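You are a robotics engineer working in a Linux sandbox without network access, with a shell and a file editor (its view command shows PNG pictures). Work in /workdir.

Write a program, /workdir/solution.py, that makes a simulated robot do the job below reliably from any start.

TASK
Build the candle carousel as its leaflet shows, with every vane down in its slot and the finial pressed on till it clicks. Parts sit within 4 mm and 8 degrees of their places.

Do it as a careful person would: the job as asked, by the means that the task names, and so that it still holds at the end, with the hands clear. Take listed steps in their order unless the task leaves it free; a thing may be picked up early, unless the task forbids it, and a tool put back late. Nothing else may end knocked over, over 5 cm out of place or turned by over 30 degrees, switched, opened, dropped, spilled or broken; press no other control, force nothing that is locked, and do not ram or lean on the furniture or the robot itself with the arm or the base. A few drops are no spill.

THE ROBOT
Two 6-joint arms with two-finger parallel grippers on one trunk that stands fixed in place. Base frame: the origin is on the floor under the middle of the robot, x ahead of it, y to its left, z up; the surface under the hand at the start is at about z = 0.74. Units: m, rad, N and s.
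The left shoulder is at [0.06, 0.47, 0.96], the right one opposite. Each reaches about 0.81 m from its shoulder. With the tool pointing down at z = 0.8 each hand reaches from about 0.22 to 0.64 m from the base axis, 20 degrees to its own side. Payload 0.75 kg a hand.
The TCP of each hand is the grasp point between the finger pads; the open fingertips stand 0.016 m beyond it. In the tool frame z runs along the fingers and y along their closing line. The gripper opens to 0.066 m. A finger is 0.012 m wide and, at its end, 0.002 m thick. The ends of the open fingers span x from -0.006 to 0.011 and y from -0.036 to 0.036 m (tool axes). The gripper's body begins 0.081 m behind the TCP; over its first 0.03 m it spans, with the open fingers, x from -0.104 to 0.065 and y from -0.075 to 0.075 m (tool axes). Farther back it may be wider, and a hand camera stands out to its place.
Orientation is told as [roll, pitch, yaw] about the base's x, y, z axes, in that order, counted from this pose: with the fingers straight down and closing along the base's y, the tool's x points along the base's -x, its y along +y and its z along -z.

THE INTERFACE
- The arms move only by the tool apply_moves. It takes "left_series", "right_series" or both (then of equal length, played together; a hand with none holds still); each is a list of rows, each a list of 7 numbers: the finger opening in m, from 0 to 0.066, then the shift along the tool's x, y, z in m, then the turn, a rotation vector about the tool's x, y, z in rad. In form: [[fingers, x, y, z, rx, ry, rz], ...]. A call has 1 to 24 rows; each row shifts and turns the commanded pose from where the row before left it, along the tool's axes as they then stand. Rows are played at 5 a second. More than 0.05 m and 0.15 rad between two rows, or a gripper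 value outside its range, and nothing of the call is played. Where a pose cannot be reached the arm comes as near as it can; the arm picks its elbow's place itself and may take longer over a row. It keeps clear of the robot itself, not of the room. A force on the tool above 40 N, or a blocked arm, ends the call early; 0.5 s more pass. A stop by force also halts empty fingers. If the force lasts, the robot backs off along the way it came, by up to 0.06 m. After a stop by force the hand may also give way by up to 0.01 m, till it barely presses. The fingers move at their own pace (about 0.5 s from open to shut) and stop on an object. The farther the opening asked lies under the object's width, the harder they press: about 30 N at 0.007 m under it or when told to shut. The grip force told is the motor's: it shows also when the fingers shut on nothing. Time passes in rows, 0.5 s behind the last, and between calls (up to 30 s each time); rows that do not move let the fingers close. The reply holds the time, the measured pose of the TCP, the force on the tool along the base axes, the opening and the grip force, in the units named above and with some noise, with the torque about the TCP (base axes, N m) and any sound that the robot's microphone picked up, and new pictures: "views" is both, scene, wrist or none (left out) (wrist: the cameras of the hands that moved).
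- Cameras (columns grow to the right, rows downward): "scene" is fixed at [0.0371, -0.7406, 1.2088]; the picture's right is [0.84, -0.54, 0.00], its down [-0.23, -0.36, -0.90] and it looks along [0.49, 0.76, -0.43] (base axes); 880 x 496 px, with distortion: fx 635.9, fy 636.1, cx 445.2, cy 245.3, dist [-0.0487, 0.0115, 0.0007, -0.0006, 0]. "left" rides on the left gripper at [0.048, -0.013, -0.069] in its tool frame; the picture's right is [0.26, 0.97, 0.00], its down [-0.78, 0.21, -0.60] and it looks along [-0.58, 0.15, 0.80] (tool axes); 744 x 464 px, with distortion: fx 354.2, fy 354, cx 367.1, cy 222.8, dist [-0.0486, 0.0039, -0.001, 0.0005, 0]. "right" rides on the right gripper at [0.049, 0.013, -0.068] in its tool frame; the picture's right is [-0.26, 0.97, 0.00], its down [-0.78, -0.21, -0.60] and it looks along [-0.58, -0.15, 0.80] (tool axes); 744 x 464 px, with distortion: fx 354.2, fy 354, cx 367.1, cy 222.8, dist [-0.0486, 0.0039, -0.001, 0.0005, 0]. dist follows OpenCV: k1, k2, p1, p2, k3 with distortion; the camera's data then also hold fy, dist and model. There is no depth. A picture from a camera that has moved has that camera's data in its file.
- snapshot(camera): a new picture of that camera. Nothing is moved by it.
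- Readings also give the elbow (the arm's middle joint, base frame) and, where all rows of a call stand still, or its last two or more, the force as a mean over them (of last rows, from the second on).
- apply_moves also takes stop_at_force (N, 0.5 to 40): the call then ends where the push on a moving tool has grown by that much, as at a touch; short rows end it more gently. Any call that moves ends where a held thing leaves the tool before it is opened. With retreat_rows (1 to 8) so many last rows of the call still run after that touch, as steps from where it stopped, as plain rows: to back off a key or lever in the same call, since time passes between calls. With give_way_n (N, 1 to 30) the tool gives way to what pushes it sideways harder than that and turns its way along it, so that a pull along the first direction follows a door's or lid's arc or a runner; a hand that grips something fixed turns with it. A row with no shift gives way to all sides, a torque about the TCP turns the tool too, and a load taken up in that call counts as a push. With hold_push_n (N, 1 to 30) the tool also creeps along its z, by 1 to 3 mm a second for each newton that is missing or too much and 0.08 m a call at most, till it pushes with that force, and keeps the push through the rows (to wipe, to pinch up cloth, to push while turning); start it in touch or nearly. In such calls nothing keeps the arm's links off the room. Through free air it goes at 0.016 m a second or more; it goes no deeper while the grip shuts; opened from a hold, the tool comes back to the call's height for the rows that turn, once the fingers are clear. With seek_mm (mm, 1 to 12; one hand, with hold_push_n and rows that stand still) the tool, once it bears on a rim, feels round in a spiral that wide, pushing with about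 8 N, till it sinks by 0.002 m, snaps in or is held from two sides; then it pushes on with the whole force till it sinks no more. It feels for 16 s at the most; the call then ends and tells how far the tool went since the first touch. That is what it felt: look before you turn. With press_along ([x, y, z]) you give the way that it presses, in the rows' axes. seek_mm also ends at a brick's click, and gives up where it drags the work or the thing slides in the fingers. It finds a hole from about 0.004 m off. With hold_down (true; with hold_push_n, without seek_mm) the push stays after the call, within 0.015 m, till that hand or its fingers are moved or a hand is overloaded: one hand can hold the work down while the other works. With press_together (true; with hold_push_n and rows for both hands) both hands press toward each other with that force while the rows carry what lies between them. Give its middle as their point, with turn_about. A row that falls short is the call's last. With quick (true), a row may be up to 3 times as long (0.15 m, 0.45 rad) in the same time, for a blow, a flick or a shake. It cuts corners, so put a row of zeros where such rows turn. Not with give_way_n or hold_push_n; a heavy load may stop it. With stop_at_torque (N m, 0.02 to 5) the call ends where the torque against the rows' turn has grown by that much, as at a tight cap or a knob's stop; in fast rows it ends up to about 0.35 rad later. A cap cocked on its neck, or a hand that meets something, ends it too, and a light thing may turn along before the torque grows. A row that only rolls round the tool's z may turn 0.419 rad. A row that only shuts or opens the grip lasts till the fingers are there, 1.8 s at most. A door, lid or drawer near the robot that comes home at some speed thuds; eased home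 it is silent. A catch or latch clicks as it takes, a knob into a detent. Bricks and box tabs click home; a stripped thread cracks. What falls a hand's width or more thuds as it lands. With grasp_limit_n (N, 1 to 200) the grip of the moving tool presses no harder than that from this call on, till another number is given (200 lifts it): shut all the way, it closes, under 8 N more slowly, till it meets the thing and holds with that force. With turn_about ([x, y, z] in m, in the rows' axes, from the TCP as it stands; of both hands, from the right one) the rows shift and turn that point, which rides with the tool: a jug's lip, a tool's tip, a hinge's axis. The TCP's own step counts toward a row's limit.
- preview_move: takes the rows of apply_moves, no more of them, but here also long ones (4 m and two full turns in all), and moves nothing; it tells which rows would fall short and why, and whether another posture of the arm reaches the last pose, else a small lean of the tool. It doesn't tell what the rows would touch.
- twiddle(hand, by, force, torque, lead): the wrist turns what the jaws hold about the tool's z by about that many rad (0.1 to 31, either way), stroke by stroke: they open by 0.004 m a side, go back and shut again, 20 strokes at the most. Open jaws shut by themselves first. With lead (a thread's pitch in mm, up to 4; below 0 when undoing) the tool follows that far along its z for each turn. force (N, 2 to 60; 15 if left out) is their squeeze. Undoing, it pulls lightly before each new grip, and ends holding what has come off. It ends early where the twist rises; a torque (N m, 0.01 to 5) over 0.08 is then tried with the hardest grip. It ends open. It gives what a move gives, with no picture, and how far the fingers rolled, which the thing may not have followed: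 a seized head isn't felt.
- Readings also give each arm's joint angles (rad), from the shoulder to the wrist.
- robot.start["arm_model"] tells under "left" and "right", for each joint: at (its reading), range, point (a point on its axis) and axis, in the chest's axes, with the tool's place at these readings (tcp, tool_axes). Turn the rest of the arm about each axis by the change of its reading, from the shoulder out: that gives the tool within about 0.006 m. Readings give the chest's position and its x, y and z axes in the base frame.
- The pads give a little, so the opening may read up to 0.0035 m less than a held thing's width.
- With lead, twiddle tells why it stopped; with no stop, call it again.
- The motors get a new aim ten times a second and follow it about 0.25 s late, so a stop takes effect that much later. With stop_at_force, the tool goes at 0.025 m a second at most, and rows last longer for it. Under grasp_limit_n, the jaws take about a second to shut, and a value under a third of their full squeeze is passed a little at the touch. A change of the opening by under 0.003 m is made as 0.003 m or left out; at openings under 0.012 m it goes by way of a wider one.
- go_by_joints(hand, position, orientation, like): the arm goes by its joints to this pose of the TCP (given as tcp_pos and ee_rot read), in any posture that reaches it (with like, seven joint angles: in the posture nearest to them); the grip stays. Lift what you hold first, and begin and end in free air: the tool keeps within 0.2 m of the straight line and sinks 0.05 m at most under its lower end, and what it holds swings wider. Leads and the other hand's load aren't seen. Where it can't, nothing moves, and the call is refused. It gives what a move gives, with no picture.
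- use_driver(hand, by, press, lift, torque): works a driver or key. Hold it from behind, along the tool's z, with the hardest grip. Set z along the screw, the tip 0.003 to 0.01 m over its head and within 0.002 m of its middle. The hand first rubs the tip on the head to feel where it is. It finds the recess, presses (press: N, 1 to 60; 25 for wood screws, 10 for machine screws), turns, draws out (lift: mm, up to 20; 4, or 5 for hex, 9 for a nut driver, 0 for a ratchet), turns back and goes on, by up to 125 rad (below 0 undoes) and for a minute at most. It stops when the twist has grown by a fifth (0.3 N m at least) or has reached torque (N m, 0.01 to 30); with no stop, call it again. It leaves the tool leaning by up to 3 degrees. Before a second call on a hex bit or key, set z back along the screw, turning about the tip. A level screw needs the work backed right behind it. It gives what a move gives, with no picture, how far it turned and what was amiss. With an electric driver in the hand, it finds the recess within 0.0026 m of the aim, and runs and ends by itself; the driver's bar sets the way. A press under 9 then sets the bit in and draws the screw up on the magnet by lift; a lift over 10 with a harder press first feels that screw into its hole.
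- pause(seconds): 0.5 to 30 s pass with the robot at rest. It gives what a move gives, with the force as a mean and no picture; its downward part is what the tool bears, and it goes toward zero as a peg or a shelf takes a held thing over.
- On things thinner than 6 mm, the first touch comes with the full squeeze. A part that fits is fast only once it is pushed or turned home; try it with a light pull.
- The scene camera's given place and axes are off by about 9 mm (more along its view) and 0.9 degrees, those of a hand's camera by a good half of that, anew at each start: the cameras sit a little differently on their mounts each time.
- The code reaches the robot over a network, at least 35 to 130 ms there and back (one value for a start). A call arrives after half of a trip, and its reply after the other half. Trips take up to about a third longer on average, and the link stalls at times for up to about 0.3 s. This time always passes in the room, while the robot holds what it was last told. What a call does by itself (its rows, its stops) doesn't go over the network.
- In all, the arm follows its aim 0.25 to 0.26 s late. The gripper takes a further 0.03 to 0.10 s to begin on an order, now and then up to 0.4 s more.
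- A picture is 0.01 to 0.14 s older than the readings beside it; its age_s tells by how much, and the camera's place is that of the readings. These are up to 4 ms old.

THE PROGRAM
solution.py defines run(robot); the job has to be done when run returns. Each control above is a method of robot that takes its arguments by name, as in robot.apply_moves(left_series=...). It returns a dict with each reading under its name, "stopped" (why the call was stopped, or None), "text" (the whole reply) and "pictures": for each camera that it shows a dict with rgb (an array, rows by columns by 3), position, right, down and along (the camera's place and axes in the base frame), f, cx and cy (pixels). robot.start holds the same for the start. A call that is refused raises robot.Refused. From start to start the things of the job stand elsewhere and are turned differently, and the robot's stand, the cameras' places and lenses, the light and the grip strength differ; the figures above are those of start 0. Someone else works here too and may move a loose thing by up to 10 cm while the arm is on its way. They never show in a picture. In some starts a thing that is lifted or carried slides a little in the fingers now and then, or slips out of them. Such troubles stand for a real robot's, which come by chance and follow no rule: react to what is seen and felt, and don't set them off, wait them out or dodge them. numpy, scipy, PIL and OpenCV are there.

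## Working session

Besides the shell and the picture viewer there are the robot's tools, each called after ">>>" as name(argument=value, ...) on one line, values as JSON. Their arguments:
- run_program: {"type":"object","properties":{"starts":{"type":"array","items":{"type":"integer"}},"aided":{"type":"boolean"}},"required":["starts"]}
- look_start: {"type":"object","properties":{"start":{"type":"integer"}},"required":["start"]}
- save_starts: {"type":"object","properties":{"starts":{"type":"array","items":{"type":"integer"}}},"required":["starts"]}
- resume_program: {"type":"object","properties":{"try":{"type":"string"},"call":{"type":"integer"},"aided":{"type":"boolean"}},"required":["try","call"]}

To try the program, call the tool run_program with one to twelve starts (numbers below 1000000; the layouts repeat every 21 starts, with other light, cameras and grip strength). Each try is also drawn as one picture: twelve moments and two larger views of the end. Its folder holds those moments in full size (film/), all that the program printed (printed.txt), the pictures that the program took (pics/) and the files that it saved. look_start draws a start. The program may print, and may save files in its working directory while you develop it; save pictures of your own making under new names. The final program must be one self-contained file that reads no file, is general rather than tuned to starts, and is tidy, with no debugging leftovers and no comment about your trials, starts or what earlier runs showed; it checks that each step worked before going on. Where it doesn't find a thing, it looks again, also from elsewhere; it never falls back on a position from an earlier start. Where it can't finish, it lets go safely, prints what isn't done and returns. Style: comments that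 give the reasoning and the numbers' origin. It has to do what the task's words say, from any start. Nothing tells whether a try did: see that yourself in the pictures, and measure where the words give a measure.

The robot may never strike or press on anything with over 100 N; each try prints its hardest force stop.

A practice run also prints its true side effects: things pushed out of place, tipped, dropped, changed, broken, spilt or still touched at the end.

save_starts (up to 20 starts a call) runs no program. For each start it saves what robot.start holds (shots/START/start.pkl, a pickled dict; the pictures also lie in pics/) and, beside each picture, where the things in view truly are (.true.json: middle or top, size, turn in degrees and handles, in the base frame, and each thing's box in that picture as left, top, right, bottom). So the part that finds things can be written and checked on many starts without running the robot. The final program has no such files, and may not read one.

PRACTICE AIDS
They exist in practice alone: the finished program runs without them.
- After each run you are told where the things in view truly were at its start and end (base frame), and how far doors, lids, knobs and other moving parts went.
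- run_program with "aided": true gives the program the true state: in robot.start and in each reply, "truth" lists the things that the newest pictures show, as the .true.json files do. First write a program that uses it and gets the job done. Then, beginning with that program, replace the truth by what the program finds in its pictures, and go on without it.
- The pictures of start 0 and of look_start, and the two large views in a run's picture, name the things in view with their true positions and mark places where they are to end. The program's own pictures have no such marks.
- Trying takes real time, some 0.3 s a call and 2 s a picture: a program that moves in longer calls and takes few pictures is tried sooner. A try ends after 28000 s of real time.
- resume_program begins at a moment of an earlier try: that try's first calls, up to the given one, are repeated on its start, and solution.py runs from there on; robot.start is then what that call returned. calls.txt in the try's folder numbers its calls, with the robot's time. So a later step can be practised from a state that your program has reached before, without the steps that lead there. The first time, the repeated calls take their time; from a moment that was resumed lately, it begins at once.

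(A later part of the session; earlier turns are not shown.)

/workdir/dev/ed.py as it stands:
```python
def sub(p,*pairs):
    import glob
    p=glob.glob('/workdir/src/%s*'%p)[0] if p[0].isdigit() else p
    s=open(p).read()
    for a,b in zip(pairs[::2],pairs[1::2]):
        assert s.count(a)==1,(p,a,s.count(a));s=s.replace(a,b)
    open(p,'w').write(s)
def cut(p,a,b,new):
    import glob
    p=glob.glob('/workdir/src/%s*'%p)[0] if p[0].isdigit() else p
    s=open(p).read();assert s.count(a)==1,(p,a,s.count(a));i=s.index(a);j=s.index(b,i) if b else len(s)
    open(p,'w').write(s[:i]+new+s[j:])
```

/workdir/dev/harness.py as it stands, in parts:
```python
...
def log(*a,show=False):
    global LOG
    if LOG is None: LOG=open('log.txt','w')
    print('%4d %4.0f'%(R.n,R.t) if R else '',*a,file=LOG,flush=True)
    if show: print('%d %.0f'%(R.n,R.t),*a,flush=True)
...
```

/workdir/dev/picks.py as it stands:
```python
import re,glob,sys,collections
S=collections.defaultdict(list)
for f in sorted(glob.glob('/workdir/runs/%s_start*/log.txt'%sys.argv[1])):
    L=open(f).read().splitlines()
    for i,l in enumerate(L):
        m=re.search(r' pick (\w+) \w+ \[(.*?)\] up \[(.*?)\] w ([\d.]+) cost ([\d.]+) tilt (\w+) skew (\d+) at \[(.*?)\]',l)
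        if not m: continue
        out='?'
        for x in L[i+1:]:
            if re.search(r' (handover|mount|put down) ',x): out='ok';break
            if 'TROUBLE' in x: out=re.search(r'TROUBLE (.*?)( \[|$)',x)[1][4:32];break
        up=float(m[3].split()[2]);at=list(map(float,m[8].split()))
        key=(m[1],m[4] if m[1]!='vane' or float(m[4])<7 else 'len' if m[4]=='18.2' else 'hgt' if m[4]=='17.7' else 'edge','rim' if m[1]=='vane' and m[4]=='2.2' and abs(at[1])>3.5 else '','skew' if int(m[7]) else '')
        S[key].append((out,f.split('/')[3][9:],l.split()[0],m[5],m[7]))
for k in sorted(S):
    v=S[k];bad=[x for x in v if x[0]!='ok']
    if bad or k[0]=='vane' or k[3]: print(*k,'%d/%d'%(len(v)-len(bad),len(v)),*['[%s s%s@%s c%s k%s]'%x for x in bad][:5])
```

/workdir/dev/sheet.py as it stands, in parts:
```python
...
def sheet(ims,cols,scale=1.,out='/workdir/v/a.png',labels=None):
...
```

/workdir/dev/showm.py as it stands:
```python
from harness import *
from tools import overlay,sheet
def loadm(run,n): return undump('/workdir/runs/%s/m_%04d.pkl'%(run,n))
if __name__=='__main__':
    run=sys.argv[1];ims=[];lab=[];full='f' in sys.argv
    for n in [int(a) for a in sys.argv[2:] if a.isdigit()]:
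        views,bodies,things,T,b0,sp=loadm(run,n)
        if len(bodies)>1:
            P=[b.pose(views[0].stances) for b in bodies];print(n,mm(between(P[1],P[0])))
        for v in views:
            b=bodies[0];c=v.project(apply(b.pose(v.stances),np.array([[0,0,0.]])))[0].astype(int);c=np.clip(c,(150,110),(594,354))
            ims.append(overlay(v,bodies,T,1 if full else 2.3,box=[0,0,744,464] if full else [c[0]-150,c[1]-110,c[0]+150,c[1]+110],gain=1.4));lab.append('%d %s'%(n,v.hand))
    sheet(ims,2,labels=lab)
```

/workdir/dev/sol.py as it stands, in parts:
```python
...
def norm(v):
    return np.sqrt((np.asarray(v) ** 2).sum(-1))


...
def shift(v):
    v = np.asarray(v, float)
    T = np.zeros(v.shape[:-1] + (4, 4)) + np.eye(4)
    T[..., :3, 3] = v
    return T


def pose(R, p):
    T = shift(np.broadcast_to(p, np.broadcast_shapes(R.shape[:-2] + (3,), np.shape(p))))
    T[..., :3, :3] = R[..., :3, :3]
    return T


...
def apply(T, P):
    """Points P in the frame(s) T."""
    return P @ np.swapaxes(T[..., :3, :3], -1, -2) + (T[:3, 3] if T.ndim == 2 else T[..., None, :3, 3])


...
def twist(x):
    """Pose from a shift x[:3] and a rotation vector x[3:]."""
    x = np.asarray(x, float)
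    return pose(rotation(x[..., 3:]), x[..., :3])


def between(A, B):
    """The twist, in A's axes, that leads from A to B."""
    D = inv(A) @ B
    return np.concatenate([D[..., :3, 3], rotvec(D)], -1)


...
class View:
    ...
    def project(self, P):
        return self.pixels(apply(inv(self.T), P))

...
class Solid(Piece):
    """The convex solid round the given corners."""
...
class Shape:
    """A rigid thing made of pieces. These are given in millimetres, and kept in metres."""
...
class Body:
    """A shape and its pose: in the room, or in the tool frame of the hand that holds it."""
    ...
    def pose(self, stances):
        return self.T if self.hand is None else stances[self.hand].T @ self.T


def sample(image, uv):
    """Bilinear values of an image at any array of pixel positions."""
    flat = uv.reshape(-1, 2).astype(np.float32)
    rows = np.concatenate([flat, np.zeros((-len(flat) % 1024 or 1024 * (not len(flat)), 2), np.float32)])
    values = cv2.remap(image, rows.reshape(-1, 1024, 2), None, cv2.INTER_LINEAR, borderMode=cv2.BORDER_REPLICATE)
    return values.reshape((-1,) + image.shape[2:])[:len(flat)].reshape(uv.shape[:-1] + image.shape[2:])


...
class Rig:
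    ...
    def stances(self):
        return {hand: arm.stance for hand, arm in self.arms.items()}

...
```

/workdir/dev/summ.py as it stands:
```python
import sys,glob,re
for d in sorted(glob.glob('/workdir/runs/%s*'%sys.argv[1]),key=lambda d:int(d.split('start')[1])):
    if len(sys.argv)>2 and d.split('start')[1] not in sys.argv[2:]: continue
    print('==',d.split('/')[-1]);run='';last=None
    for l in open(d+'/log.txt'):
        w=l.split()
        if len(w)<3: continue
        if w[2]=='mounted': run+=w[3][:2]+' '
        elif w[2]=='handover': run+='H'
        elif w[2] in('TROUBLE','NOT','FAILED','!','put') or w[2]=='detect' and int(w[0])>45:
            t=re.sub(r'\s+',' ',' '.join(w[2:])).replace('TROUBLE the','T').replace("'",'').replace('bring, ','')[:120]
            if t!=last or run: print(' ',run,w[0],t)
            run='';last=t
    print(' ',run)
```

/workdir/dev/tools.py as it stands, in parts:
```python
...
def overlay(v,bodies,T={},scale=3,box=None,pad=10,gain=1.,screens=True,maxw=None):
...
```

```bash
cd /workdir; python dev/picks.py 025 | head -40; python dev/summ.py 025 | cut -c1-260 | head -70
```

```text
beam 22.0   9/11 [fingers did not get the beam s9@445 c2.4 k0] [beam has shifted s9@483 c3.3 k0]
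beam 22.0  skew 2/4 [beam has shifted s9@475 c5.2 k32] [beam has shifted s9@489 c4.6 k20]
finial 14.2   2/6 [fingers did not get the fini s15@1307 c2.5 k0] [ped in row 10 (left hand): t s15@1411 c3.3 k0] [fingers did not get the fini s15@1474 c4.2 k0] [fingers did not get the fini s15@1514 c2.4 k0]
finial 18.2   8/13 [finial is not where it was s14@857 c2.3 k0] [fingers did not get the fini s15@1344 c1.4 k0] [fingers did not get the fini s15@1440 c3.7 k0] [fingers did not get the fini s16@913 c1.0 k0] [finial is not where it was s9@1336 c2.2 k0]
finial 18.2  skew 0/4 [fingers did not get the fini s15@1380 c4.1 k25] [ped in row 13 (left hand): t s15@1551 c3.7 k21] [fingers did not get the fini s15@1584 c4.2 k19] [fingers did not get the fini s15@1617 c3.9 k17]
hub 54.0   11/12 [hub is not where it was s9@731 c0.5 k0]
platter 6.0   11/13 [platter has shifted s19@87 c0.8 k0] [platter is not where it was s19@94 c0.8 k0]
post 15.0   22/23 [post is not where it was s17@195 c0.0 k0]
taper 12.8   44/46 [ped in row 4 (right hand): t s0@398 c0.2 k0] [taper has shifted s19@469 c10.1 k0]
vane 2.2   16/16
vane 2.2  skew 6/7 [fingers did not get the vane s17@958 c4.6 k28]
vane 2.2 rim  1/1
vane 2.2 rim skew 6/8 [fingers did not get the vane s0@1086 c3.1 k18] [fingers did not get the vane s13@894 c5.8 k33]
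vane 6.2   20/30 [ped in row 13 (left hand): t s5@688 c1.0 k0] [fingers did not get the vane s5@884 c0.6 k0] [fingers did not get the vane s5@912 c1.2 k0] [fingers did not get the vane s5@980 c3.5 k0] [fingers did not get the vane s5@1014 c5.5 k0]
vane 6.2  skew 2/2
vane edge   11/13 [ped in row 1 (left hand): th s15@791 c3.4 k0] [vane is stuck s17@748 c2.3 k0]
vane hgt   5/6 [fingers did not get the vane s0@1054 c3.9 k0]
vane len   2/2
== 025_start0
  pl tr tr Htr po po Hbe  402 ! apply_moves stopped in row 4 (right hand): the held thing left the tool; the commanded pose is now the measured one [s
   402 TROUBLE stopped in row 4 (right hand): the held thing left the tool; the commanded pose is now the measured one [take, p
  ta ta ta ta  625 T platter is not to be seen clearly [run, lower, look]
   737 T hub does not go on [run, enter]
   767 T platter is not to be seen clearly [run, lower, look]
  hu va H 921 NOT mounted vane [ 1.2 -2.3 1.3 -9.8 1.2 -0.3] 0.86
   921 T vane does not sit in its place [run]
  va va Hva  1066 T fingers did not get the vane [take, pick, grasp]
   1086 detect 9 vane 0.95 [450.3 288.4 754.4] up 0.12 missing []
   1101 T fingers did not get the vane [take, pick, grasp]
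   1121 detect 8 vane 0.98 [624.2 218.7 755. ] up -0.00 missing []
  Hva Hva H 1319 ! apply_moves None [heard: snap]
  fi 19 
== 025_start5
  pl tr tr Htr po po be ta ta ta ta hu va  697 ! apply_moves stopped in row 13 (left hand): the force on the tool passed its limit at 42 N (the readings are from after
   697 TROUBLE stopped in row 13 (left hand): the force on the tool passed its limit at 42 N (the readings are from after the s
   713 detect 6 vane 0.84 [222.4 384.3 761.4] up 0.82 missing []
   816 T vane does not lie in the hand as expected [run, enter, look, track]
  H 872 NOT mounted vane [-0.1 -2.2 1.1 -9.1 1.1 -0.8] 0.63
   872 T vane does not sit in its place [run]
  va  898 T fingers did not get the vane [take, pick, grasp]
   912 detect 6 vane 0.88 [221.8 383. 760.7] up 0.84 missing []
   926 T fingers did not get the vane [take, pick, grasp]
   946 detect 7 vane 0.88 [222.1 383.1 761.4] up 0.83 missing []
  va  997 T fingers did not get the vane [take, pick, grasp]
   1014 detect 7 vane 0.93 [221.6 382.7 760.8] up 0.83 missing []
   1032 T fingers did not get the vane [take, pick, grasp]
   1048 detect 7 vane 0.89 [221.7 382.9 761.2] up 0.83 missing []
   1066 T fingers did not get the vane [take, pick, grasp]
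   1084 detect 7 vane 0.93 [221.2 382.8 762. ] up 0.83 missing []
  H 1120 T fingers did not get the vane [hand_over, grasp]
  Hva  1183 T fingers did not get the vane [take, pick, grasp]
   1201 detect 8 vane 0.87 [221.7 382.1 761.8] up 0.83 missing []
   1218 T fingers did not get the vane [take, pick, grasp]
   1234 detect 6 vane 0.86 [223.9 381. 762.5] up 0.83 missing []
   1249 T fingers did not get the vane [take, pick, grasp]
   1265 detect 7 vane 0.84 [224. 380.5 761.2] up 0.82 missing []
   1274 ! apply_moves stopped in row 13 (left hand): the force on the tool passed its limit at 45 N (the readings are from after
   1274 TROUBLE stopped in row 13 (left hand): the force on the tool passed its limit at 45 N (the readings are from after the s
   1274 FAILED RuntimeError(enough)
  16 
== 025_start7
  pl tr tr tr po po be ta ta ta ta  516 NOT mounted hub [ 2.7 -2. -0.3 -2.4 2.4 0.5] 0.24
   516 T hub does not sit in its place [run]
  hu va H 622 T vane has slid in the fingers [run, approach]
  H 685 ! apply_moves None [heard: thud, thud]
   688 NOT mounted vane [ 4.2 -0.7 -2.7 -0.8 -1.5 1.5] 0.27
   688 T vane does not sit in its place [run]
   719 detect 11 vane 0.96 [614.3 1.4 765.5] up -0.87 missing []
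  H 760 T vane has slid in the fingers [run, approach]
   770 T arm cannot follow a straight line here [run, enter, line_up, straight]
   792 NOT mounted vane [ 0.9 2.2 0.3 8.7 1.9 -1. ] 0.61
   792 T vane does not sit in its place [run]
  va va HHva Hva  1002 TROUBLE no vane can be taken to its place [bring]
   1081 FAILED RuntimeError(enough)
  17 
== 025_start9
   59 put down vane left
   86 detect 9 vane 0.93 [543.8 287.9 747.9] up 0.12 missing []
   98 put down vane left
   127 detect 10 vane 0.94 [353.5 274.9 749.4] up 0.13 missing []
  pl tr tr tr po po  462 T fingers did not get the beam [take, pick, grasp]
   475 detect 5 beam 0.74 [338.4 61. 748.7] up 0.83 missing []
   483 T beam has shifted [take]
  be ta ta ta ta  739 T hub is not where it was [take, pick]
   755 detect 6 hub 0.98 [ 427.4 -279.1 745. ] up 1.00 missing []
  hu Hva H 994 T vane does not lie in the hand as expected [run, enter, line_up, look, track]
  H 1003 T vane does not lie in the hand as expected [hand_over, track]
   1003 put down vane right
```

```bash
cd /workdir; grep -H TROUBLE runs/025_start*/log.txt | sed 's/runs.025_start//; s/.log.txt//' | grep -v "fingers did not get\|not where it was\|has shifted" | cut -c1-130 | sed "s/'//g; s/TROUBLE//; s/bring, //" | awk '{$3="";print}'
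```

```text
0: 402  stopped in row 4 (right hand): the held thing left the tool; the commanded pose is now the measured one [br
0: 625  the platter is not to be seen clearly [run, lower, look]
0: 737  the hub does not go on [run, enter]
0: 767  the platter is not to be seen clearly [run, lower, look]
0: 921  the vane does not sit in its place [run]
13: 869  the vane has slid in the fingers [run, approach]
14: 615  the vane has slid in the fingers [run, approach]
14: 726  there is no clear way for the left arm [hand_over, go]
15: 654  the vane has slid in the fingers [run, approach]
15: 801  stopped in row 1 (left hand): the force on the tool passed its limit at 40 N (the readings are from after t
15:1054 2426  vane has slid in the fingers [run, approach]
15:1418 3314  in row 10 (left hand): the force on the tool passed its limit at 40 N (the readings are from after
15:1560 3666  in row 13 (left hand): the force on the tool passed its limit at 40 N (the readings are from after
16: 561  the vane has slid in the fingers [run, approach]
17: 763  the vane is stuck [take, pick, lift]
17: 807  stopped in row 3 (left hand): the held thing left the tool; the commanded pose is now the measured one [br
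18: 812  the hub is not to be seen clearly [run, approach, look]
18: 852  the hub is not to be seen clearly [run, enter, look]
18: 972  the finial has slid in the fingers [run, approach]
18: 980  the finial has slid in the fingers [run, approach]
18:1091 2455  finial does not go on [run, enter]
18:1163 2603  finial does not go on [run, enter]
18:1207 2719  finial has slid in the fingers [run, approach]
19: 586  the base is not to be seen clearly [run, approach, look]
19:1091 2589  vane does not sit in its place [run]
5: 697  stopped in row 13 (left hand): the force on the tool passed its limit at 42 N (the readings are from after t
5: 816  the vane does not lie in the hand as expected [run, enter, look, track]
5: 872  the vane does not sit in its place [run]
5:1274 2996  in row 13 (left hand): the force on the tool passed its limit at 45 N (the readings are from after t
7: 516  the hub does not sit in its place [run]
7: 622  the vane has slid in the fingers [run, approach]
7: 688  the vane does not sit in its place [run]
7: 760  the vane has slid in the fingers [run, approach]
7: 770  the arm cannot follow a straight line here [run, enter, line_up, straight]
7: 792  the vane does not sit in its place [run]
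7:1002 2360  vane can be taken to its place [bring]
7:1013 2384  vane can be taken to its place [bring]
7:1025 2418  vane can be taken to its place [bring]
7:1039 2448  vane can be taken to its place [bring]
7:1052 2482  vane can be taken to its place [bring]
7:1068 2520  vane can be taken to its place [bring]
7:1081 2550  vane can be taken to its place [bring]
9: 994  the vane does not lie in the hand as expected [run, enter, line_up, look, track]
9:1003 2342  vane does not lie in the hand as expected [hand_over, track]
9:1120 2595  vane does not sit in its place [run]
9:1298 3016  vane can be taken to its place [bring]
9:1389 3224  hub is not to be seen clearly [run, enter, line_up, look]
9:1397 3247  finial has slid in the fingers [run, approach]
9:1461 3426  finial does not lie in the hand as expected [run, press_home, look, track]
```

```bash
cd /workdir; awk '$1>=945 && $1<=1100' runs/025_start18/log.txt | grep -v "settle\|fingers \|straight" | cut -c1-150 | awk '{$2="";print}' | awk 'BEGIN{p=""} {k=$1; if(k==p){c++; if(c>2 && $2=="fit" && $6 !~ /TROUBLE/){last=$0; next}} else {if(last!="")print "   ..."last; last=""; c=0}; p=k; print}' | head -70
```

```text
946  fit l 1 finial 0.89/97 [ 0.1 0.4 0. 0.8 -1.7 -0. ]
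946  handover left [ 382.8 -118.5 892.5] w 18.2 at [-0. -0. 30.]
953  fit r 2 finial 0.84/202 [-0. 0. -0.1 0.1 -0.2 -0. ] [-2.1 -3.9 -1.7]
958  fit r 3 finial 0.78/290 [-0.2 -0.1 -0.2 0.2 -0.2 -0. ] [ 0.9 -0.1 -0.2] [-3. -2.3 -2. ]
965  fit r 2 finial 0.56/171 [-0.1 0.1 0.7 0.3 0.3 0. ] [-0.1 -2.1 -0.5]
965  fit r 2 finial 0.75/173 [-0. 0. -0. 0.1 0. -0. ] [-2.4 -2.3 -1.8]
965  mount finial right [ 0. 0. 22.] tilt 60
972  fit r 2 finial 0.73/122 d0.5 hub 0.70/78 d2.6 rel [ -0.3 0.2 44.4 -0.3 -0.5 122.7] [-0.2 3.1 -0.3]
972  fit r 2 hub 0.78/73 [ 0.3 -0. 1.5 0.4 0.4 0.1] [-0.7 1.2 -0.4]
972  fit r 2 hub 0.25/99 [ 0.6 -0.7 1.8 3.9 -0.7 0.8] [-1. 0.1 1.7]
972  mount finial right [ 0. 0. 22.] tilt 60
   ...972  fit r 2 finial 0.71/123 d0.3 hub 0.84/71 d2.4 rel [ 0.3 0.6 44.6 -1.8 -0.4 63.2] [-0.4 3. -1.2]
980  fit r 2 finial 0.82/180 d0.2 hub 0.91/77 d1.2 rel [ -2.2 -0.3 40.4 -0.4 0.4 -40.1] [ 4. -1.3 0.7]
980  fit r 2 finial 0.83/179 d0.0 hub 0.95/72 d0.2 rel [ 2. -0. 40.5 -0.7 -0.8 140.1] [ 3.8 -1.2 0.7]
980  mount finial right [ 0. 0. 22.] tilt 61
986  fit r 2 finial 0.76/132 d0.2 hub 0.74/92 d0.5 rel [ -0.3 -0.6 41.7 0.8 -0.9 137.6] [2.7 2.1 0. ]
986  fit r 2 hub 0.83/81 [-2.3 -0.6 3.1 0.1 0.5 0.2] [ 0.9 1.9 -1.9]
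986  fit r 2 hub 0.29/95 [-1.1 -1. 0.7 -1.7 1.1 -5.1] [1.1 0.5 0.2]
   ...986  fit r 2 finial 0.71/137 d0.9 hub 0.75/99 d2.6 rel [ 0.4 0.8 40.6 -1.4 -1.2 137. ] [2.7 2.6 0.3]
997  fit r 2 finial 0.70/135 d0.1 hub 0.80/81 d1.0 rel [ -0.7 0.4 32.7 -1.6 -3.1 137.3] [ 3.6 2.3 -1. ]
1005  fit r 2 finial 0.74/137 d0.1 hub 0.76/74 d0.6 rel [ -0.2 0.2 34.2 -1.4 -3.1 137.7] [ 2.8 2.1 -0.4]
1006  sink 10.2 [ 0.5 0.2 -6.5] F [ 5.5 12.1 2.7]
1008  fit r 2 finial 0.66/134 d0.2 hub 0.83/72 d0.5 rel [ -0.1 0. 27.7 -1.2 -5.2 137.6] [2.8 2.1 0.3]
1009  sink -7.3 [-0.5 -0.1 6.1] F [-3.1 -8.5 -3.1]
1017  fit r 2 finial 0.73/134 d0.4 hub 0.79/74 d0.4 rel [ -0.7 -0. 34.1 -0.8 -2.5 137.5] [2.5 2.3 0. ]
1019  fit r 2 finial 0.70/135 d0.1 hub 0.77/74 d0.6 rel [ -0.6 0.1 33.6 -0.6 -2.1 137.4] [ 2.4 2.3 -0. ]
1020  sink 9.6 [ 0.8 -0.5 -6. ] F [ 7. 15.9 2.8]
1022  fit r 2 finial 0.69/130 d0.0 hub 0.84/72 d1.0 rel [ -0.3 0.5 27.6 -1.1 -4.4 137.4] [2.6 2.5 0.2]
1023  sink -7.4 [-1. -0.5 0.8] F [ 1.4 0.6 -2.9]
1034  fit r 2 finial 0.75/141 d0.1 hub 0.70/95 d1.7 rel [ -1.9 -1.8 43.1 0.8 -3.3 138. ] [ 3.1 2.7 -1.1]
1040  fit r 2 finial 0.72/134 d0.1 hub 0.79/74 d1.1 rel [ 0.1 -0.5 33.6 -0.4 -4. 137. ] [ 2.4 2.4 -0.2]
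1041  sink 9.6 [ 0.2 0.1 -5.1] F [ -7.3 -18.2 -2.4]
1043  fit r 2 finial 0.67/131 d0.1 hub 0.83/73 d0.3 rel [ 0.1 -0.4 28.9 -0.6 -4.4 136.7] [2.5 2.5 0.5]
1044  sink -6.1 [0.2 0.4 7.8] F [ -7.3 -17.4 -3.4]
1051  fit r 2 finial 0.72/134 d0.1 hub 0.79/77 d0.2 rel [ -0.4 -0.6 36. -0.1 -4. 137. ] [ 2.8 2.5 -0.5]
1052  sink 12.0 [ 0.7 -0.1 -7.9] F [ 3.1 10. 3. ]
1054  fit r 2 finial 0.70/132 d0.1 hub 0.83/68 d0.7 rel [ -0.6 -0.5 28. -0.4 -5.3 137.2] [ 2.7 2.4 -0.2]
1055  sink -7.0 [-0.7 0.3 7.2] F [-0.3 -2.2 -2. ]
1059  fit r 2 finial 0.76/134 d0.1 hub 0.73/90 d1.0 rel [ -1.3 0.2 34.6 -0.3 -5.8 138.1] [ 3. 1.8 -1.2]
1064  fit r 2 finial 0.76/134 d0.0 hub 0.82/78 d0.7 rel [ 0.4 -0.2 35. -1.1 -3.4 136.8] [ 3.2 2.5 -0.6]
1072  fit r 2 finial 0.73/134 d0.1 hub 0.80/72 d0.6 rel [ -0.6 -1.1 33.8 -1.1 -5.3 137.8] [ 3. 2.1 -1.2]
1073  sink 9.8 [-0. 0.8 -4.5] F [3.2 7.5 0.7]
1075  fit r 2 finial 0.71/132 d0.1 hub 0.84/67 d0.5 rel [ -0.5 -1.6 28.8 -1.4 -6.1 138.1] [ 2.6 2.1 -1.1]
1076  sink -6.2 [-0.1 -1.2 -0.7] F [-3.9 -9.8 -4.4]
1082  fit r 2 finial 0.73/133 d0.1 hub 0.82/77 d0.6 rel [ -0.1 -0.3 32.6 -0.5 -4.3 137.3] [ 2.7 2.2 -0.8]
1086  fit r 2 finial 0.73/134 d0.1 hub 0.79/74 d0.6 rel [ -0.6 -0.7 33.9 -0.2 -3.8 137.2] [ 2.2 2.1 -0.4]
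1087  sink 9.9 [ 0.5 -0.3 -5. ] F [-1.3 -1.8 -0.3]
1089  fit r 2 finial 0.71/132 d0.1 hub 0.86/74 d1.2 rel [ -0.5 -0.1 30. -0.8 -4.4 137. ] [ 2.8 2.5 -0.3]
1090  sink -5.0 [-0.4 0.3 2. ] F [ 0. 3.2 -0.7]
1091  TROUBLE the finial does not go on ['bring', 'run', 'enter']
1091  mount finial right [ 0. 0. 22.] tilt 61
1097  fit r 2 finial 0.80/166 d0.3 hub 0.85/88 d1.4 rel [ 0.8 -0. 39.8 -2. -3.1 137.9] [ 3.7 -3.1 -1.2]
1097  fit r 2 finial 0.81/165 d0.1 hub 0.88/74 d0.3 rel [ 1.2 -0.7 39.8 -0.8 -3.7 138.6] [ 3.7 -2.9 -1.3]
```

```bash
cd /workdir; awk '$1>=580 && $1<=630' runs/025_start0/log.txt | grep -v "settle\|fingers \|straight" | cut -c1-150 | awk '{$2="";print}' | head -34
```

```text
588  fit r 2 hub 0.94/346 d0.0 platter 0.84/26 d0.3 rel [ -0.1 -0.2 163.3 0.8 2.1 89.4] [ 1. -0.8 -0.6]
590  sink -6.7 [ 0.3 -0.3 4.6] F [7.2 4.7 0.4]
598  fit r 2 hub 0.93/331 d0.1 platter 0.82/35 d0.3 rel [ 0.5 0.8 169.5 0.8 1.8 89.3] [ 0.8 -0.6 -0.8]
608  fit r 2 hub 0.93/330 d0.0 platter 0.74/44 d0.7 rel [ 0.8 -0.1 172.1 0.2 1.2 88.9] [ 0.4 -0.6 -0.5]
618  fit r 2 hub 0.94/335 d0.0 platter 0.82/32 d0.5 rel [ 0.8 0.4 168.7 -0.1 1.9 90.1] [ 0.8 -0.5 -0.7]
619  sink 9.7 [ -0.1 0.2 -13.7] F [10.1 7.7 1. ]
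621  fit r 2 hub 0.95/368 d0.1 platter 0.90/10 d0.4 rel [ -0.1 1. 155.1 -0.3 2.9 90.2] [ 0.9 -0.5 -0.9]
624  fit r 2 hub 0.95/375 d0.0 platter 0.00/0 d0.2 rel [ 1. 1.3 147. 0. -0.2 89.7] [ 0.8 -0.6 -0.8]
624  fit r 2 platter 0.00/0 [-0.1 -0.4 0.3 0.1 0.1 0.5] [ 0.1 -0. -0. ]
624  fit r 2 platter 0.00/0 [-0.4 0.3 -0.3 -0.1 0.2 -2.9] [-0.1 0.1 0. ]
624  fit r 2 platter 0.00/0 [0. 0. 0. 0. 0. 0.] [0. 0. 0.]
624  fit r 2 platter 0.00/0 [0. 0. 0. 0. 0. 0.] [0. 0. 0.]
624  fit r 2 platter 0.00/0 [0. 0. 0. 0. 0. 0.] [0. 0. 0.]
624  fit r 2 platter 0.00/0 [ 0.3 -0. 0.2 0. 0.1 -0.2] [0. 0. 0.]
624  fit r 2 platter 0.00/0 [0. 0. 0. 0. 0. 0.] [0. 0. 0.]
624  fit r 2 platter 0.00/0 [-0.2 0.1 0.3 0. -0. 0.8] [ 0.1 -0. 0. ]
624  fit r 2 hub 0.95/375 d0.0 platter 0.00/0 d0.5 rel [ 0.9 1.7 147.1 -0.1 -0.2 89.7] [ 0.8 -0.6 -0.7]
625  TROUBLE the platter is not to be seen clearly ['bring', 'run', 'lower', 'look']
625  mount hub right [ 0. 0. 147.] tilt 31
```

```bash
cd /workdir; cat > dev/t_h.py <<'E'
from showm import *
ims=[]
for run,n in (('025_start18',1005),('025_start18',1022)):
    views,bodies,things,T,b0,sp=loadm(run,n)
    for v in views:
        b=bodies[0];c=v.project(apply(b.pose(v.stances),np.array([[0,0,0.]])))[0].astype(int);c=np.clip(c,(90,70),(654,394))
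        ims.append(overlay(v,bodies,T,3.2,box=[c[0]-90,c[1]-70,c[0]+90,c[1]+70],gain=1.2))
sheet(ims,2)
E
./py dev/t_h.py; awk '$1>=1200' runs/025_start18/log.txt | grep -v "settle\|fingers \|straight" | cut -c1-150 | awk '{$2="";print}' | tail -22
```

```text
1220  fit r 2 finial 0.79/169 d0.5 hub 0.90/53 d0.4 rel [ 0.4 0.4 35.1 2.6 3.2 119.8] [-1.3 -1.2 -2. ]
1221  sink 11.1 [ 0. -0. -10.2] F [ -4.1 -10.1 -1.6]
1223  fit r 2 finial 0.74/157 d0.3 hub 0.99/43 d0.2 rel [ -0.4 0.2 24.7 4. 3.3 120. ] [-1.5 -1.6 -1.8]
1224  press 2 F [2.2 5.5 5.6] [ 0.4 1.1 -1.6] snaps 0
1226  fit r 2 finial 0.74/157 d0.1 hub 0.94/53 d1.0 rel [ -0. -0.2 23.3 0.5 0.9 119.8] [-1.7 -1.8 -1.1]
1227  press 5 F [0.2 1.9 8.3] [ 0.2 1.2 -0.6] snaps 0
1229  fit r 2 finial 0.69/150 d0.3 hub 0.98/44 d0.4 rel [ -0. -0.1 23.1 0.5 -0.1 120. ] [-2.2 -1.6 -1.7]
1230  press 8 F [ 3.5 8.7 12.1] [ 0.2 2.3 -0.3] snaps 0
1232  fit r 2 finial 0.75/139 d0.1 hub 0.97/49 d1.1 rel [ 0.1 0. 22.8 0. -0.6 120.2] [-2.2 -1.7 -2.1]
1233  ! apply_moves None ['heard: snap']
1233  press 12 F [ 1.7 3.9 15.2] [ 0.3 1.4 -1.6] snaps 1
1235  fit r 2 finial 0.75/135 d0.4 hub 0.98/45 d1.4 rel [ -0.1 0.3 21.7 0.9 -0.4 120.8] [-2.2 -1.6 -1.5]
1236  press 0 F [ 1.7 5.4 -2. ] [ 0. -0.4 0.8] snaps 1
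1240  fit r 2 hub 0.94/55 [-0. 0.3 0.5 -1. 2.2 -0.1] [-1.1 -0.8 -1.6]
1240  fit r 2 finial 0.87/191 d0.3 hub 0.99/53 d0.1 rel [ -0.1 0.1 21.6 -0.1 -0.3 119.9] [-1.8 -0.5 -1.4]
1240  fit r 2 finial 0.88/187 d0.0 hub 0.99/52 d0.0 rel [ -0.1 0.1 21.6 -0.2 -0.3 119.8] [-1.9 -0.5 -1.5]
1240  mounted finial [ 0.1 0. -0.4 -0.3 -0. -0.2] 0.88
1240  inspect
1270  fit r 4 platter 0.87/853 [-0.1 0.4 -0.9 0.1 0.3 -0.3] [ 0.3 -0.4 0.4] [ 0.7 -0.2 0.6] [-0.3 -0.8 0.3] [-0.4 1. -1. ]
1270  fit l 4 hub 0.86/253 [-1.5 -0.8 2.2 0.5 0.4 0. ] [-0.1 -0.1 -0.2] [-0. -2. -0.5] [-0.4 -0.3 0.1]
1273  cpu 251
1273  mounted 19 troubles 7
```

View /workdir/v/a.png

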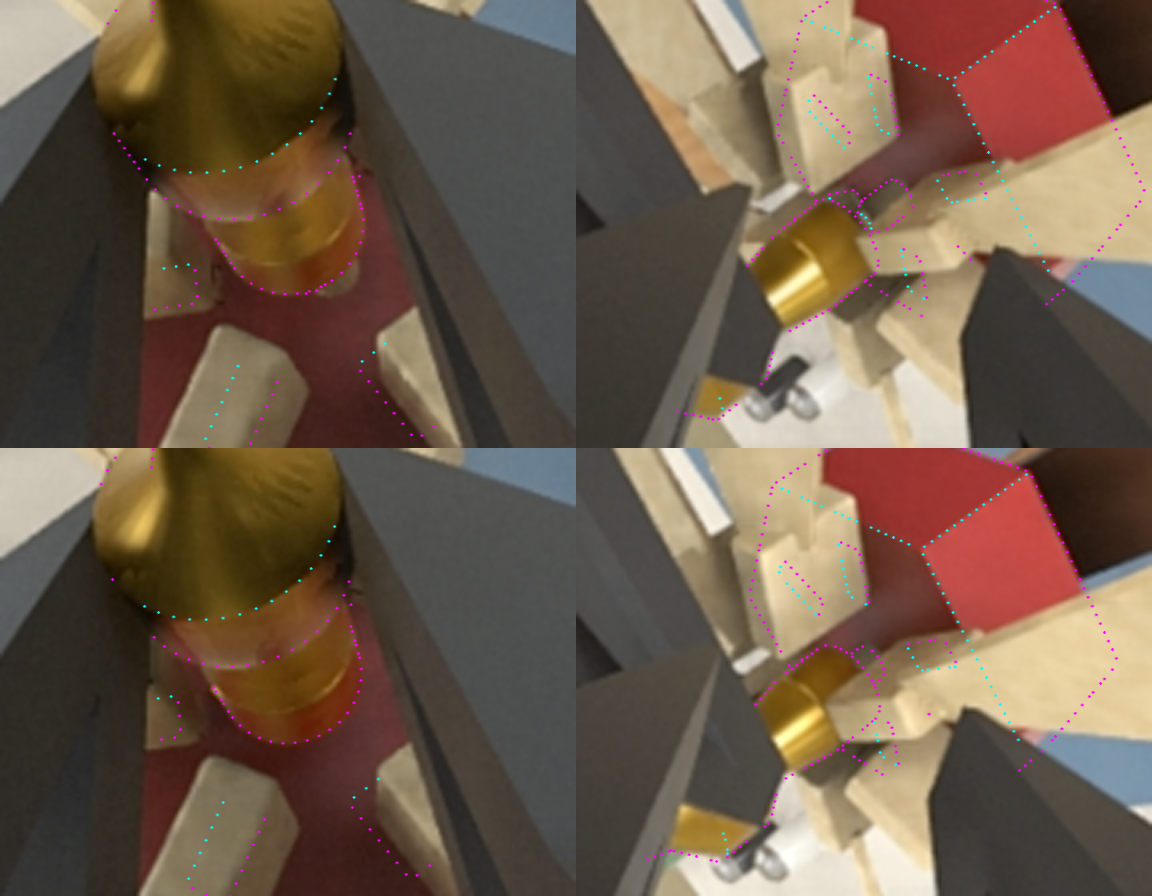

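```bash
cd /workdir; cat > dev/t_ride.py <<'E'
from showm import *
import re
BLOCK=Shape(Solid(CREAM, box((-4.5, 13.7), (-3.1, 3.1), (0, 17.7))))
res={}
t0=time.time()
for f in sorted(glob.glob('/workdir/runs/025_start*/log.txt')):
    run=f.split('/')[-2];seen=set()
    for l in open(f):
        m=re.match(r'\s*(\d+)\s+\d+\s+fit \w 2 (finial|vane) .* hub .* rel \[(.*?)\]',l)
        if not m or m[1] in seen: continue
        rel=np.array(m[3].split(),float);n=int(m[1])
        if rel[2]>(25.5 if m[2]=='finial' else 31): continue
        seen.add(m[1])
        views,bodies,things,T,b0,sp=loadm(run,n)
        if len(bodies)!=2 or bodies[0].hand is None or bodies[1].shape is not HUB: continue
        part,hub=bodies;P0,H0=part.T,hub.T
        vanes=[b for b in things if b.shape is VANE and not b.hand and norm(b.T[:3,3]-apply(hub.T,np.array([0,0,.022])))<.025]
        if len(vanes)<2: continue
        row=[]
        for mode in range(3):
            part.T,hub.T=P0,H0
            R=[] if mode==0 else [(v,hub) for v in vanes]
            if mode==2:
                R=[(Body(BLOCK,v.T),hub) for v in vanes]
                for v in vanes: v.shape=Shape.__new__(Shape);v.shape.__dict__=dict(VANE.__dict__);v.shape.planes=VANE.planes[2:];v.shape.centres=VANE.centres[2:];v.shape.radii=VANE.radii[2:]
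            t=time.time();X=fit(views,sp,things,10,views[0].stances[part.hand],R);t=time.time()-t
            rel=inv(hub.T)@X[views[0].stances[part.hand]]@part.T
            if part.shape is VANE:
                S=SLOT_PLACES.copy();S[:,:3,3]*=MM;S=S[norm(S[:,:3,3]-rel[:3,3]).argmin()];rel=inv(S)@rel
                p=apply(rel,np.array([0,0,-.008]))
            else: p=rel[:3,3]
            g=[hub]+[r for r,_ in R];pts=sum(b.points for b in g)
            row.append([norm(p[:2])*1e3,sum(b.points*b.match for b in g)/max(pts,1),pts,t])
        res.setdefault(m[2],[]).append(row)
np.set_printoptions(precision=2)
for k,v in res.items():
    v=np.array(v);print(k,len(v))
    for mode in range(3): print(' ',mode,'err',np.percentile(v[:,mode,0],[50,80,95,100]),'match',np.percentile(v[:,mode,1],[0,5,20,50]),'pts',np.percentile(v[:,mode,2],[5,50]),'t %.2f'%v[:,mode,3].mean())
E
time ./py dev/t_ride.py
```

```text
vane 85
  0 err [0.43 0.8  1.39 5.64] match [0.38 0.77 0.86 0.9 ] pts [ 40. 125.] t 0.06
  1 err [0.48 0.74 1.33 6.75] match [0.27 0.74 0.79 0.85] pts [224.2 462. ] t 0.11
  2 err [0.49 0.79 1.49 4.87] match [0.47 0.67 0.76 0.82] pts [ 84.4 233. ] t 0.10
finial 26
  0 err [  0.37   0.64   1.25 103.99] match [0.18 0.85 0.88 0.94] pts [27.5 57. ] t 0.06
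  1 err [  0.37   0.98   1.42 104.34] match [0.12 0.64 0.66 0.74] pts [750.25 869.  ] t 0.18
  2 err [  0.31   0.77   1.14 105.1 ] match [0.17 0.58 0.63 0.65] pts [220.  296.5] t 0.16
real	0m37.520s
user	0m37.300s
sys	0m0.152s
```

```bash
cd /workdir; cat > dev/t_ride.py <<'E'
from showm import *
import re
res={}
rng=np.random.default_rng(1)
for f in sorted(glob.glob('/workdir/runs/025_start*/log.txt')):
    run=f.split('/')[-2];seen=set()
    for l in open(f):
        m=re.match(r'\s*(\d+)\s+\d+\s+fit \w 2 (finial|vane) .* hub ([\d.]+).* rel \[(.*?)\]',l)
        if not m or m[1] in seen or float(m[3])<.85: continue
        rel=np.array(m[4].split(),float);n=int(m[1])
        seen.add(m[1])
        if rel[2]<37 or (m[2]=='vane' and n%3): continue
        views,bodies,things,T,b0,sp=loadm(run,n)
        if len(bodies)!=2 or bodies[0].hand is None or bodies[1].shape is not HUB: continue
        part,hub=bodies;P0,H0=part.T,hub.T
        vanes=[b for b in things if b.shape is VANE and not b.hand and norm(b.T[:3,3]-apply(hub.T,np.array([0,0,.022])))<.025]
        if len(vanes)<2: continue
        V0=[inv(H0)@v.T for v in vanes]
        for k in range(3):
          row=[];D=twist(rng.normal(size=6)*[.0015,.0015,.0012,.015,.015,.06])
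          for mode in range(2):
            part.T,hub.T=P0,H0@D
            for v,t in zip(vanes,V0): v.T=hub.T@t
            R=[] if mode==0 else [(v,hub) for v in vanes]
            for rep in range(2):
                h=hub.T;X=fit(views,sp,things,10,views[0].stances[part.hand],R)
                for v,t in zip(vanes,V0): v.T=hub.T@t
            g=[hub]+[r for r,_ in R];pts=sum(b.points for b in g)
            row.append([norm(between(H0@shift([0,0,.03]),hub.T@shift([0,0,.03]))[:3])*1e3,sum(b.points*b.match for b in g)/max(pts,1),hub.match,abs(between(H0,hub.T)[5])/DEG])
          res.setdefault(m[2],[]).append(row)
np.set_printoptions(precision=2)
for k,v in res.items():
    v=np.array(v);print(k,len(v))
    for mode in range(2): print(' ',mode,'err',np.percentile(v[:,mode,0],[50,80,90,95,100]),'spin',np.percentile(v[:,mode,3],[50,80,95]),'match',np.percentile(v[:,mode,1],[0,5,20,50]),'own',np.percentile(v[:,mode,2],[0,5,20,50]), 'match when off',np.sort(v[v[:,mode,0]>1.5,mode,1])[::-1][:8])
E
time ./py dev/t_ride.py
```

```text
vane 120
  0 err [0.11 0.61 1.02 1.54 8.26] spin [0.02 0.08 0.49] match [0.18 0.82 0.88 0.93] own [0.18 0.82 0.88 0.93] match when off [0.89 0.82 0.82 0.48 0.22 0.19 0.18]
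  1 err [0.49 1.56 2.38 3.   8.65] spin [0.13 0.5  1.64] match [0.17 0.36 0.78 0.84] own [0.06 0.28 0.86 0.9 ] match when off [0.9  0.89 0.89 0.89 0.89 0.88 0.87 0.87]
finial 24
  0 err [0.11 0.22 0.34 2.93 5.52] spin [0.03 0.21 0.38] match [0.25 0.78 0.85 0.87] own [0.25 0.78 0.85 0.87] match when off [0.88 0.25]
  1 err [1.01 1.82 1.91 2.45 3.7 ] spin [0.27 0.68 2.05] match [0.16 0.32 0.52 0.77] own [0.16 0.33 0.75 0.81] match when off [0.78 0.78 0.77 0.77 0.77 0.74 0.4  0.31]
real	0m49.061s
user	0m48.833s
sys	0m0.156s
```

```bash
cd /workdir; cat > /tmp/e.py <<'E'
from ed import sub,cut
sub('50',"weighted = J.T * weight / width ** 2","weighted = J.T * weight / width ** 2 * (1 if body in spreads else RIDE[0])")
sub('50',"def sample(image, uv):","RIDE = [1]\n\n\ndef sample(image, uv):")
E
PYTHONPATH=dev python /tmp/e.py; cat > dev/t_ride.py <<'E'
from showm import *
import re
res={}
rng=np.random.default_rng(1);W=(0,.03,.1,.3)
for f in sorted(glob.glob('/workdir/runs/025_start*/log.txt')):
    run=f.split('/')[-2];seen=set()
    for l in open(f):
        m=re.match(r'\s*(\d+)\s+\d+\s+fit \w 2 (finial|vane) .* hub ([\d.]+).* rel \[(.*?)\]',l)
        if not m or m[1] in seen or float(m[3])<.8: continue
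        rel=np.array(m[4].split(),float);n=int(m[1])
        seen.add(m[1])
        if rel[2]>(25.5 if m[2]=='finial' else 31): continue
        views,bodies,things,T,b0,sp=loadm(run,n)
        if len(bodies)!=2 or bodies[0].hand is None or bodies[1].shape is not HUB: continue
        part,hub=bodies;P0,H0=part.T,hub.T
        vanes=[b for b in things if b.shape is VANE and not b.hand and norm(b.T[:3,3]-apply(hub.T,np.array([0,0,.022])))<.025]
        if len(vanes)<2: continue
        V0=[inv(H0)@v.T for v in vanes]
        for k in range(4 if m[2]=='finial' else 1):
          row=[];D=twist(rng.normal(size=6)*[.002,.002,.0012,.02,.02,.06])
          for w in W:
            part.T,hub.T=P0,H0@D;RIDE[0]=w
            for v,t in zip(vanes,V0): v.T=hub.T@t
            R=[(v,hub) for v in vanes]
            for rep in range(2):
                h=hub.T;X=fit(views,sp,things,10,views[0].stances[part.hand],R)
                for v,t in zip(vanes,V0): v.T=hub.T@t
            g=[hub]+[r for r,_ in R];pts=sum(b.points for b in g)
            rel=inv(hub.T)@X[views[0].stances[part.hand]]@part.T
            if part.shape is VANE:
                S=SLOT_PLACES.copy();S[:,:3,3]*=MM;S=S[norm(S[:,:3,3]-rel[:3,3]).argmin()];rel=inv(S)@rel
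                p=apply(rel,np.array([0,0,-.008]))
            else: p=rel[:3,3]
            row.append([norm(p[:2])*1e3,sum(b.points*b.match for b in g)/max(pts,1),hub.match,abs(between(H0,hub.T)[5])/DEG])
          res.setdefault(m[2],[]).append(row)
np.set_printoptions(precision=2)
for k,v in res.items():
    v=np.array(v);print(k,len(v))
    for mode in range(len(W)): print(' ',W[mode],'err',np.percentile(v[:,mode,0],[50,80,90,95,100]),'spin',np.percentile(v[:,mode,3],[50,80,95]),'match',np.percentile(v[:,mode,1],[0,5,20,50]),'own',np.percentile(v[:,mode,2],[0,5,20,50]), 'match when off',np.sort(v[v[:,mode,0]>1.8,mode,1])[::-1][:8])
E
time ./py dev/t_ride.py
```

```text
vane 78
  0 err [0.44 0.86 1.25 1.55 3.01] spin [0.04 0.1  0.53] match [0.1  0.29 0.61 0.76] own [0.51 0.8  0.87 0.9 ] match when off [0.68 0.33 0.23]
  0.03 err [0.42 0.74 1.11 1.29 2.8 ] spin [0.07 0.19 0.68] match [0.34 0.54 0.71 0.81] own [0.44 0.76 0.87 0.9 ] match when off [0.34 0.34 0.34]
  0.1 err [0.42 0.77 1.04 1.32 2.69] spin [0.11 0.45 0.96] match [0.35 0.44 0.75 0.83] own [0.43 0.72 0.85 0.9 ] match when off [0.44 0.43]
  0.3 err [0.47 0.94 1.27 1.56 3.21] spin [0.14 0.56 2.11] match [0.29 0.46 0.74 0.84] own [0.39 0.5  0.82 0.9 ] match when off [0.57 0.34 0.33 0.29]
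finial 84
  0 err [0.36 0.96 1.25 2.46 5.35] spin [0.06 0.32 1.71] match [0.1  0.17 0.5  0.57] own [0.19 0.48 0.9  0.95] match when off [0.32 0.27 0.17 0.14 0.11 0.1 ]
  0.03 err [0.38 0.78 1.19 1.23 3.22] spin [0.12 0.29 0.79] match [0.15 0.48 0.6  0.64] own [0.42 0.78 0.91 0.95] match when off [0.15]
  0.1 err [0.4  0.77 1.06 1.32 2.27] spin [0.16 0.31 1.25] match [0.16 0.45 0.62 0.67] own [0.31 0.74 0.9  0.95] match when off [0.52]
  0.3 err [0.48 0.82 1.   2.25 3.29] spin [0.2  0.43 2.94] match [0.2  0.41 0.63 0.73] own [0.09 0.53 0.89 0.93] match when off [0.52 0.41 0.32 0.31 0.29 0.2 ]
real	3m19.392s
user	3m18.727s
sys	0m0.212s
```

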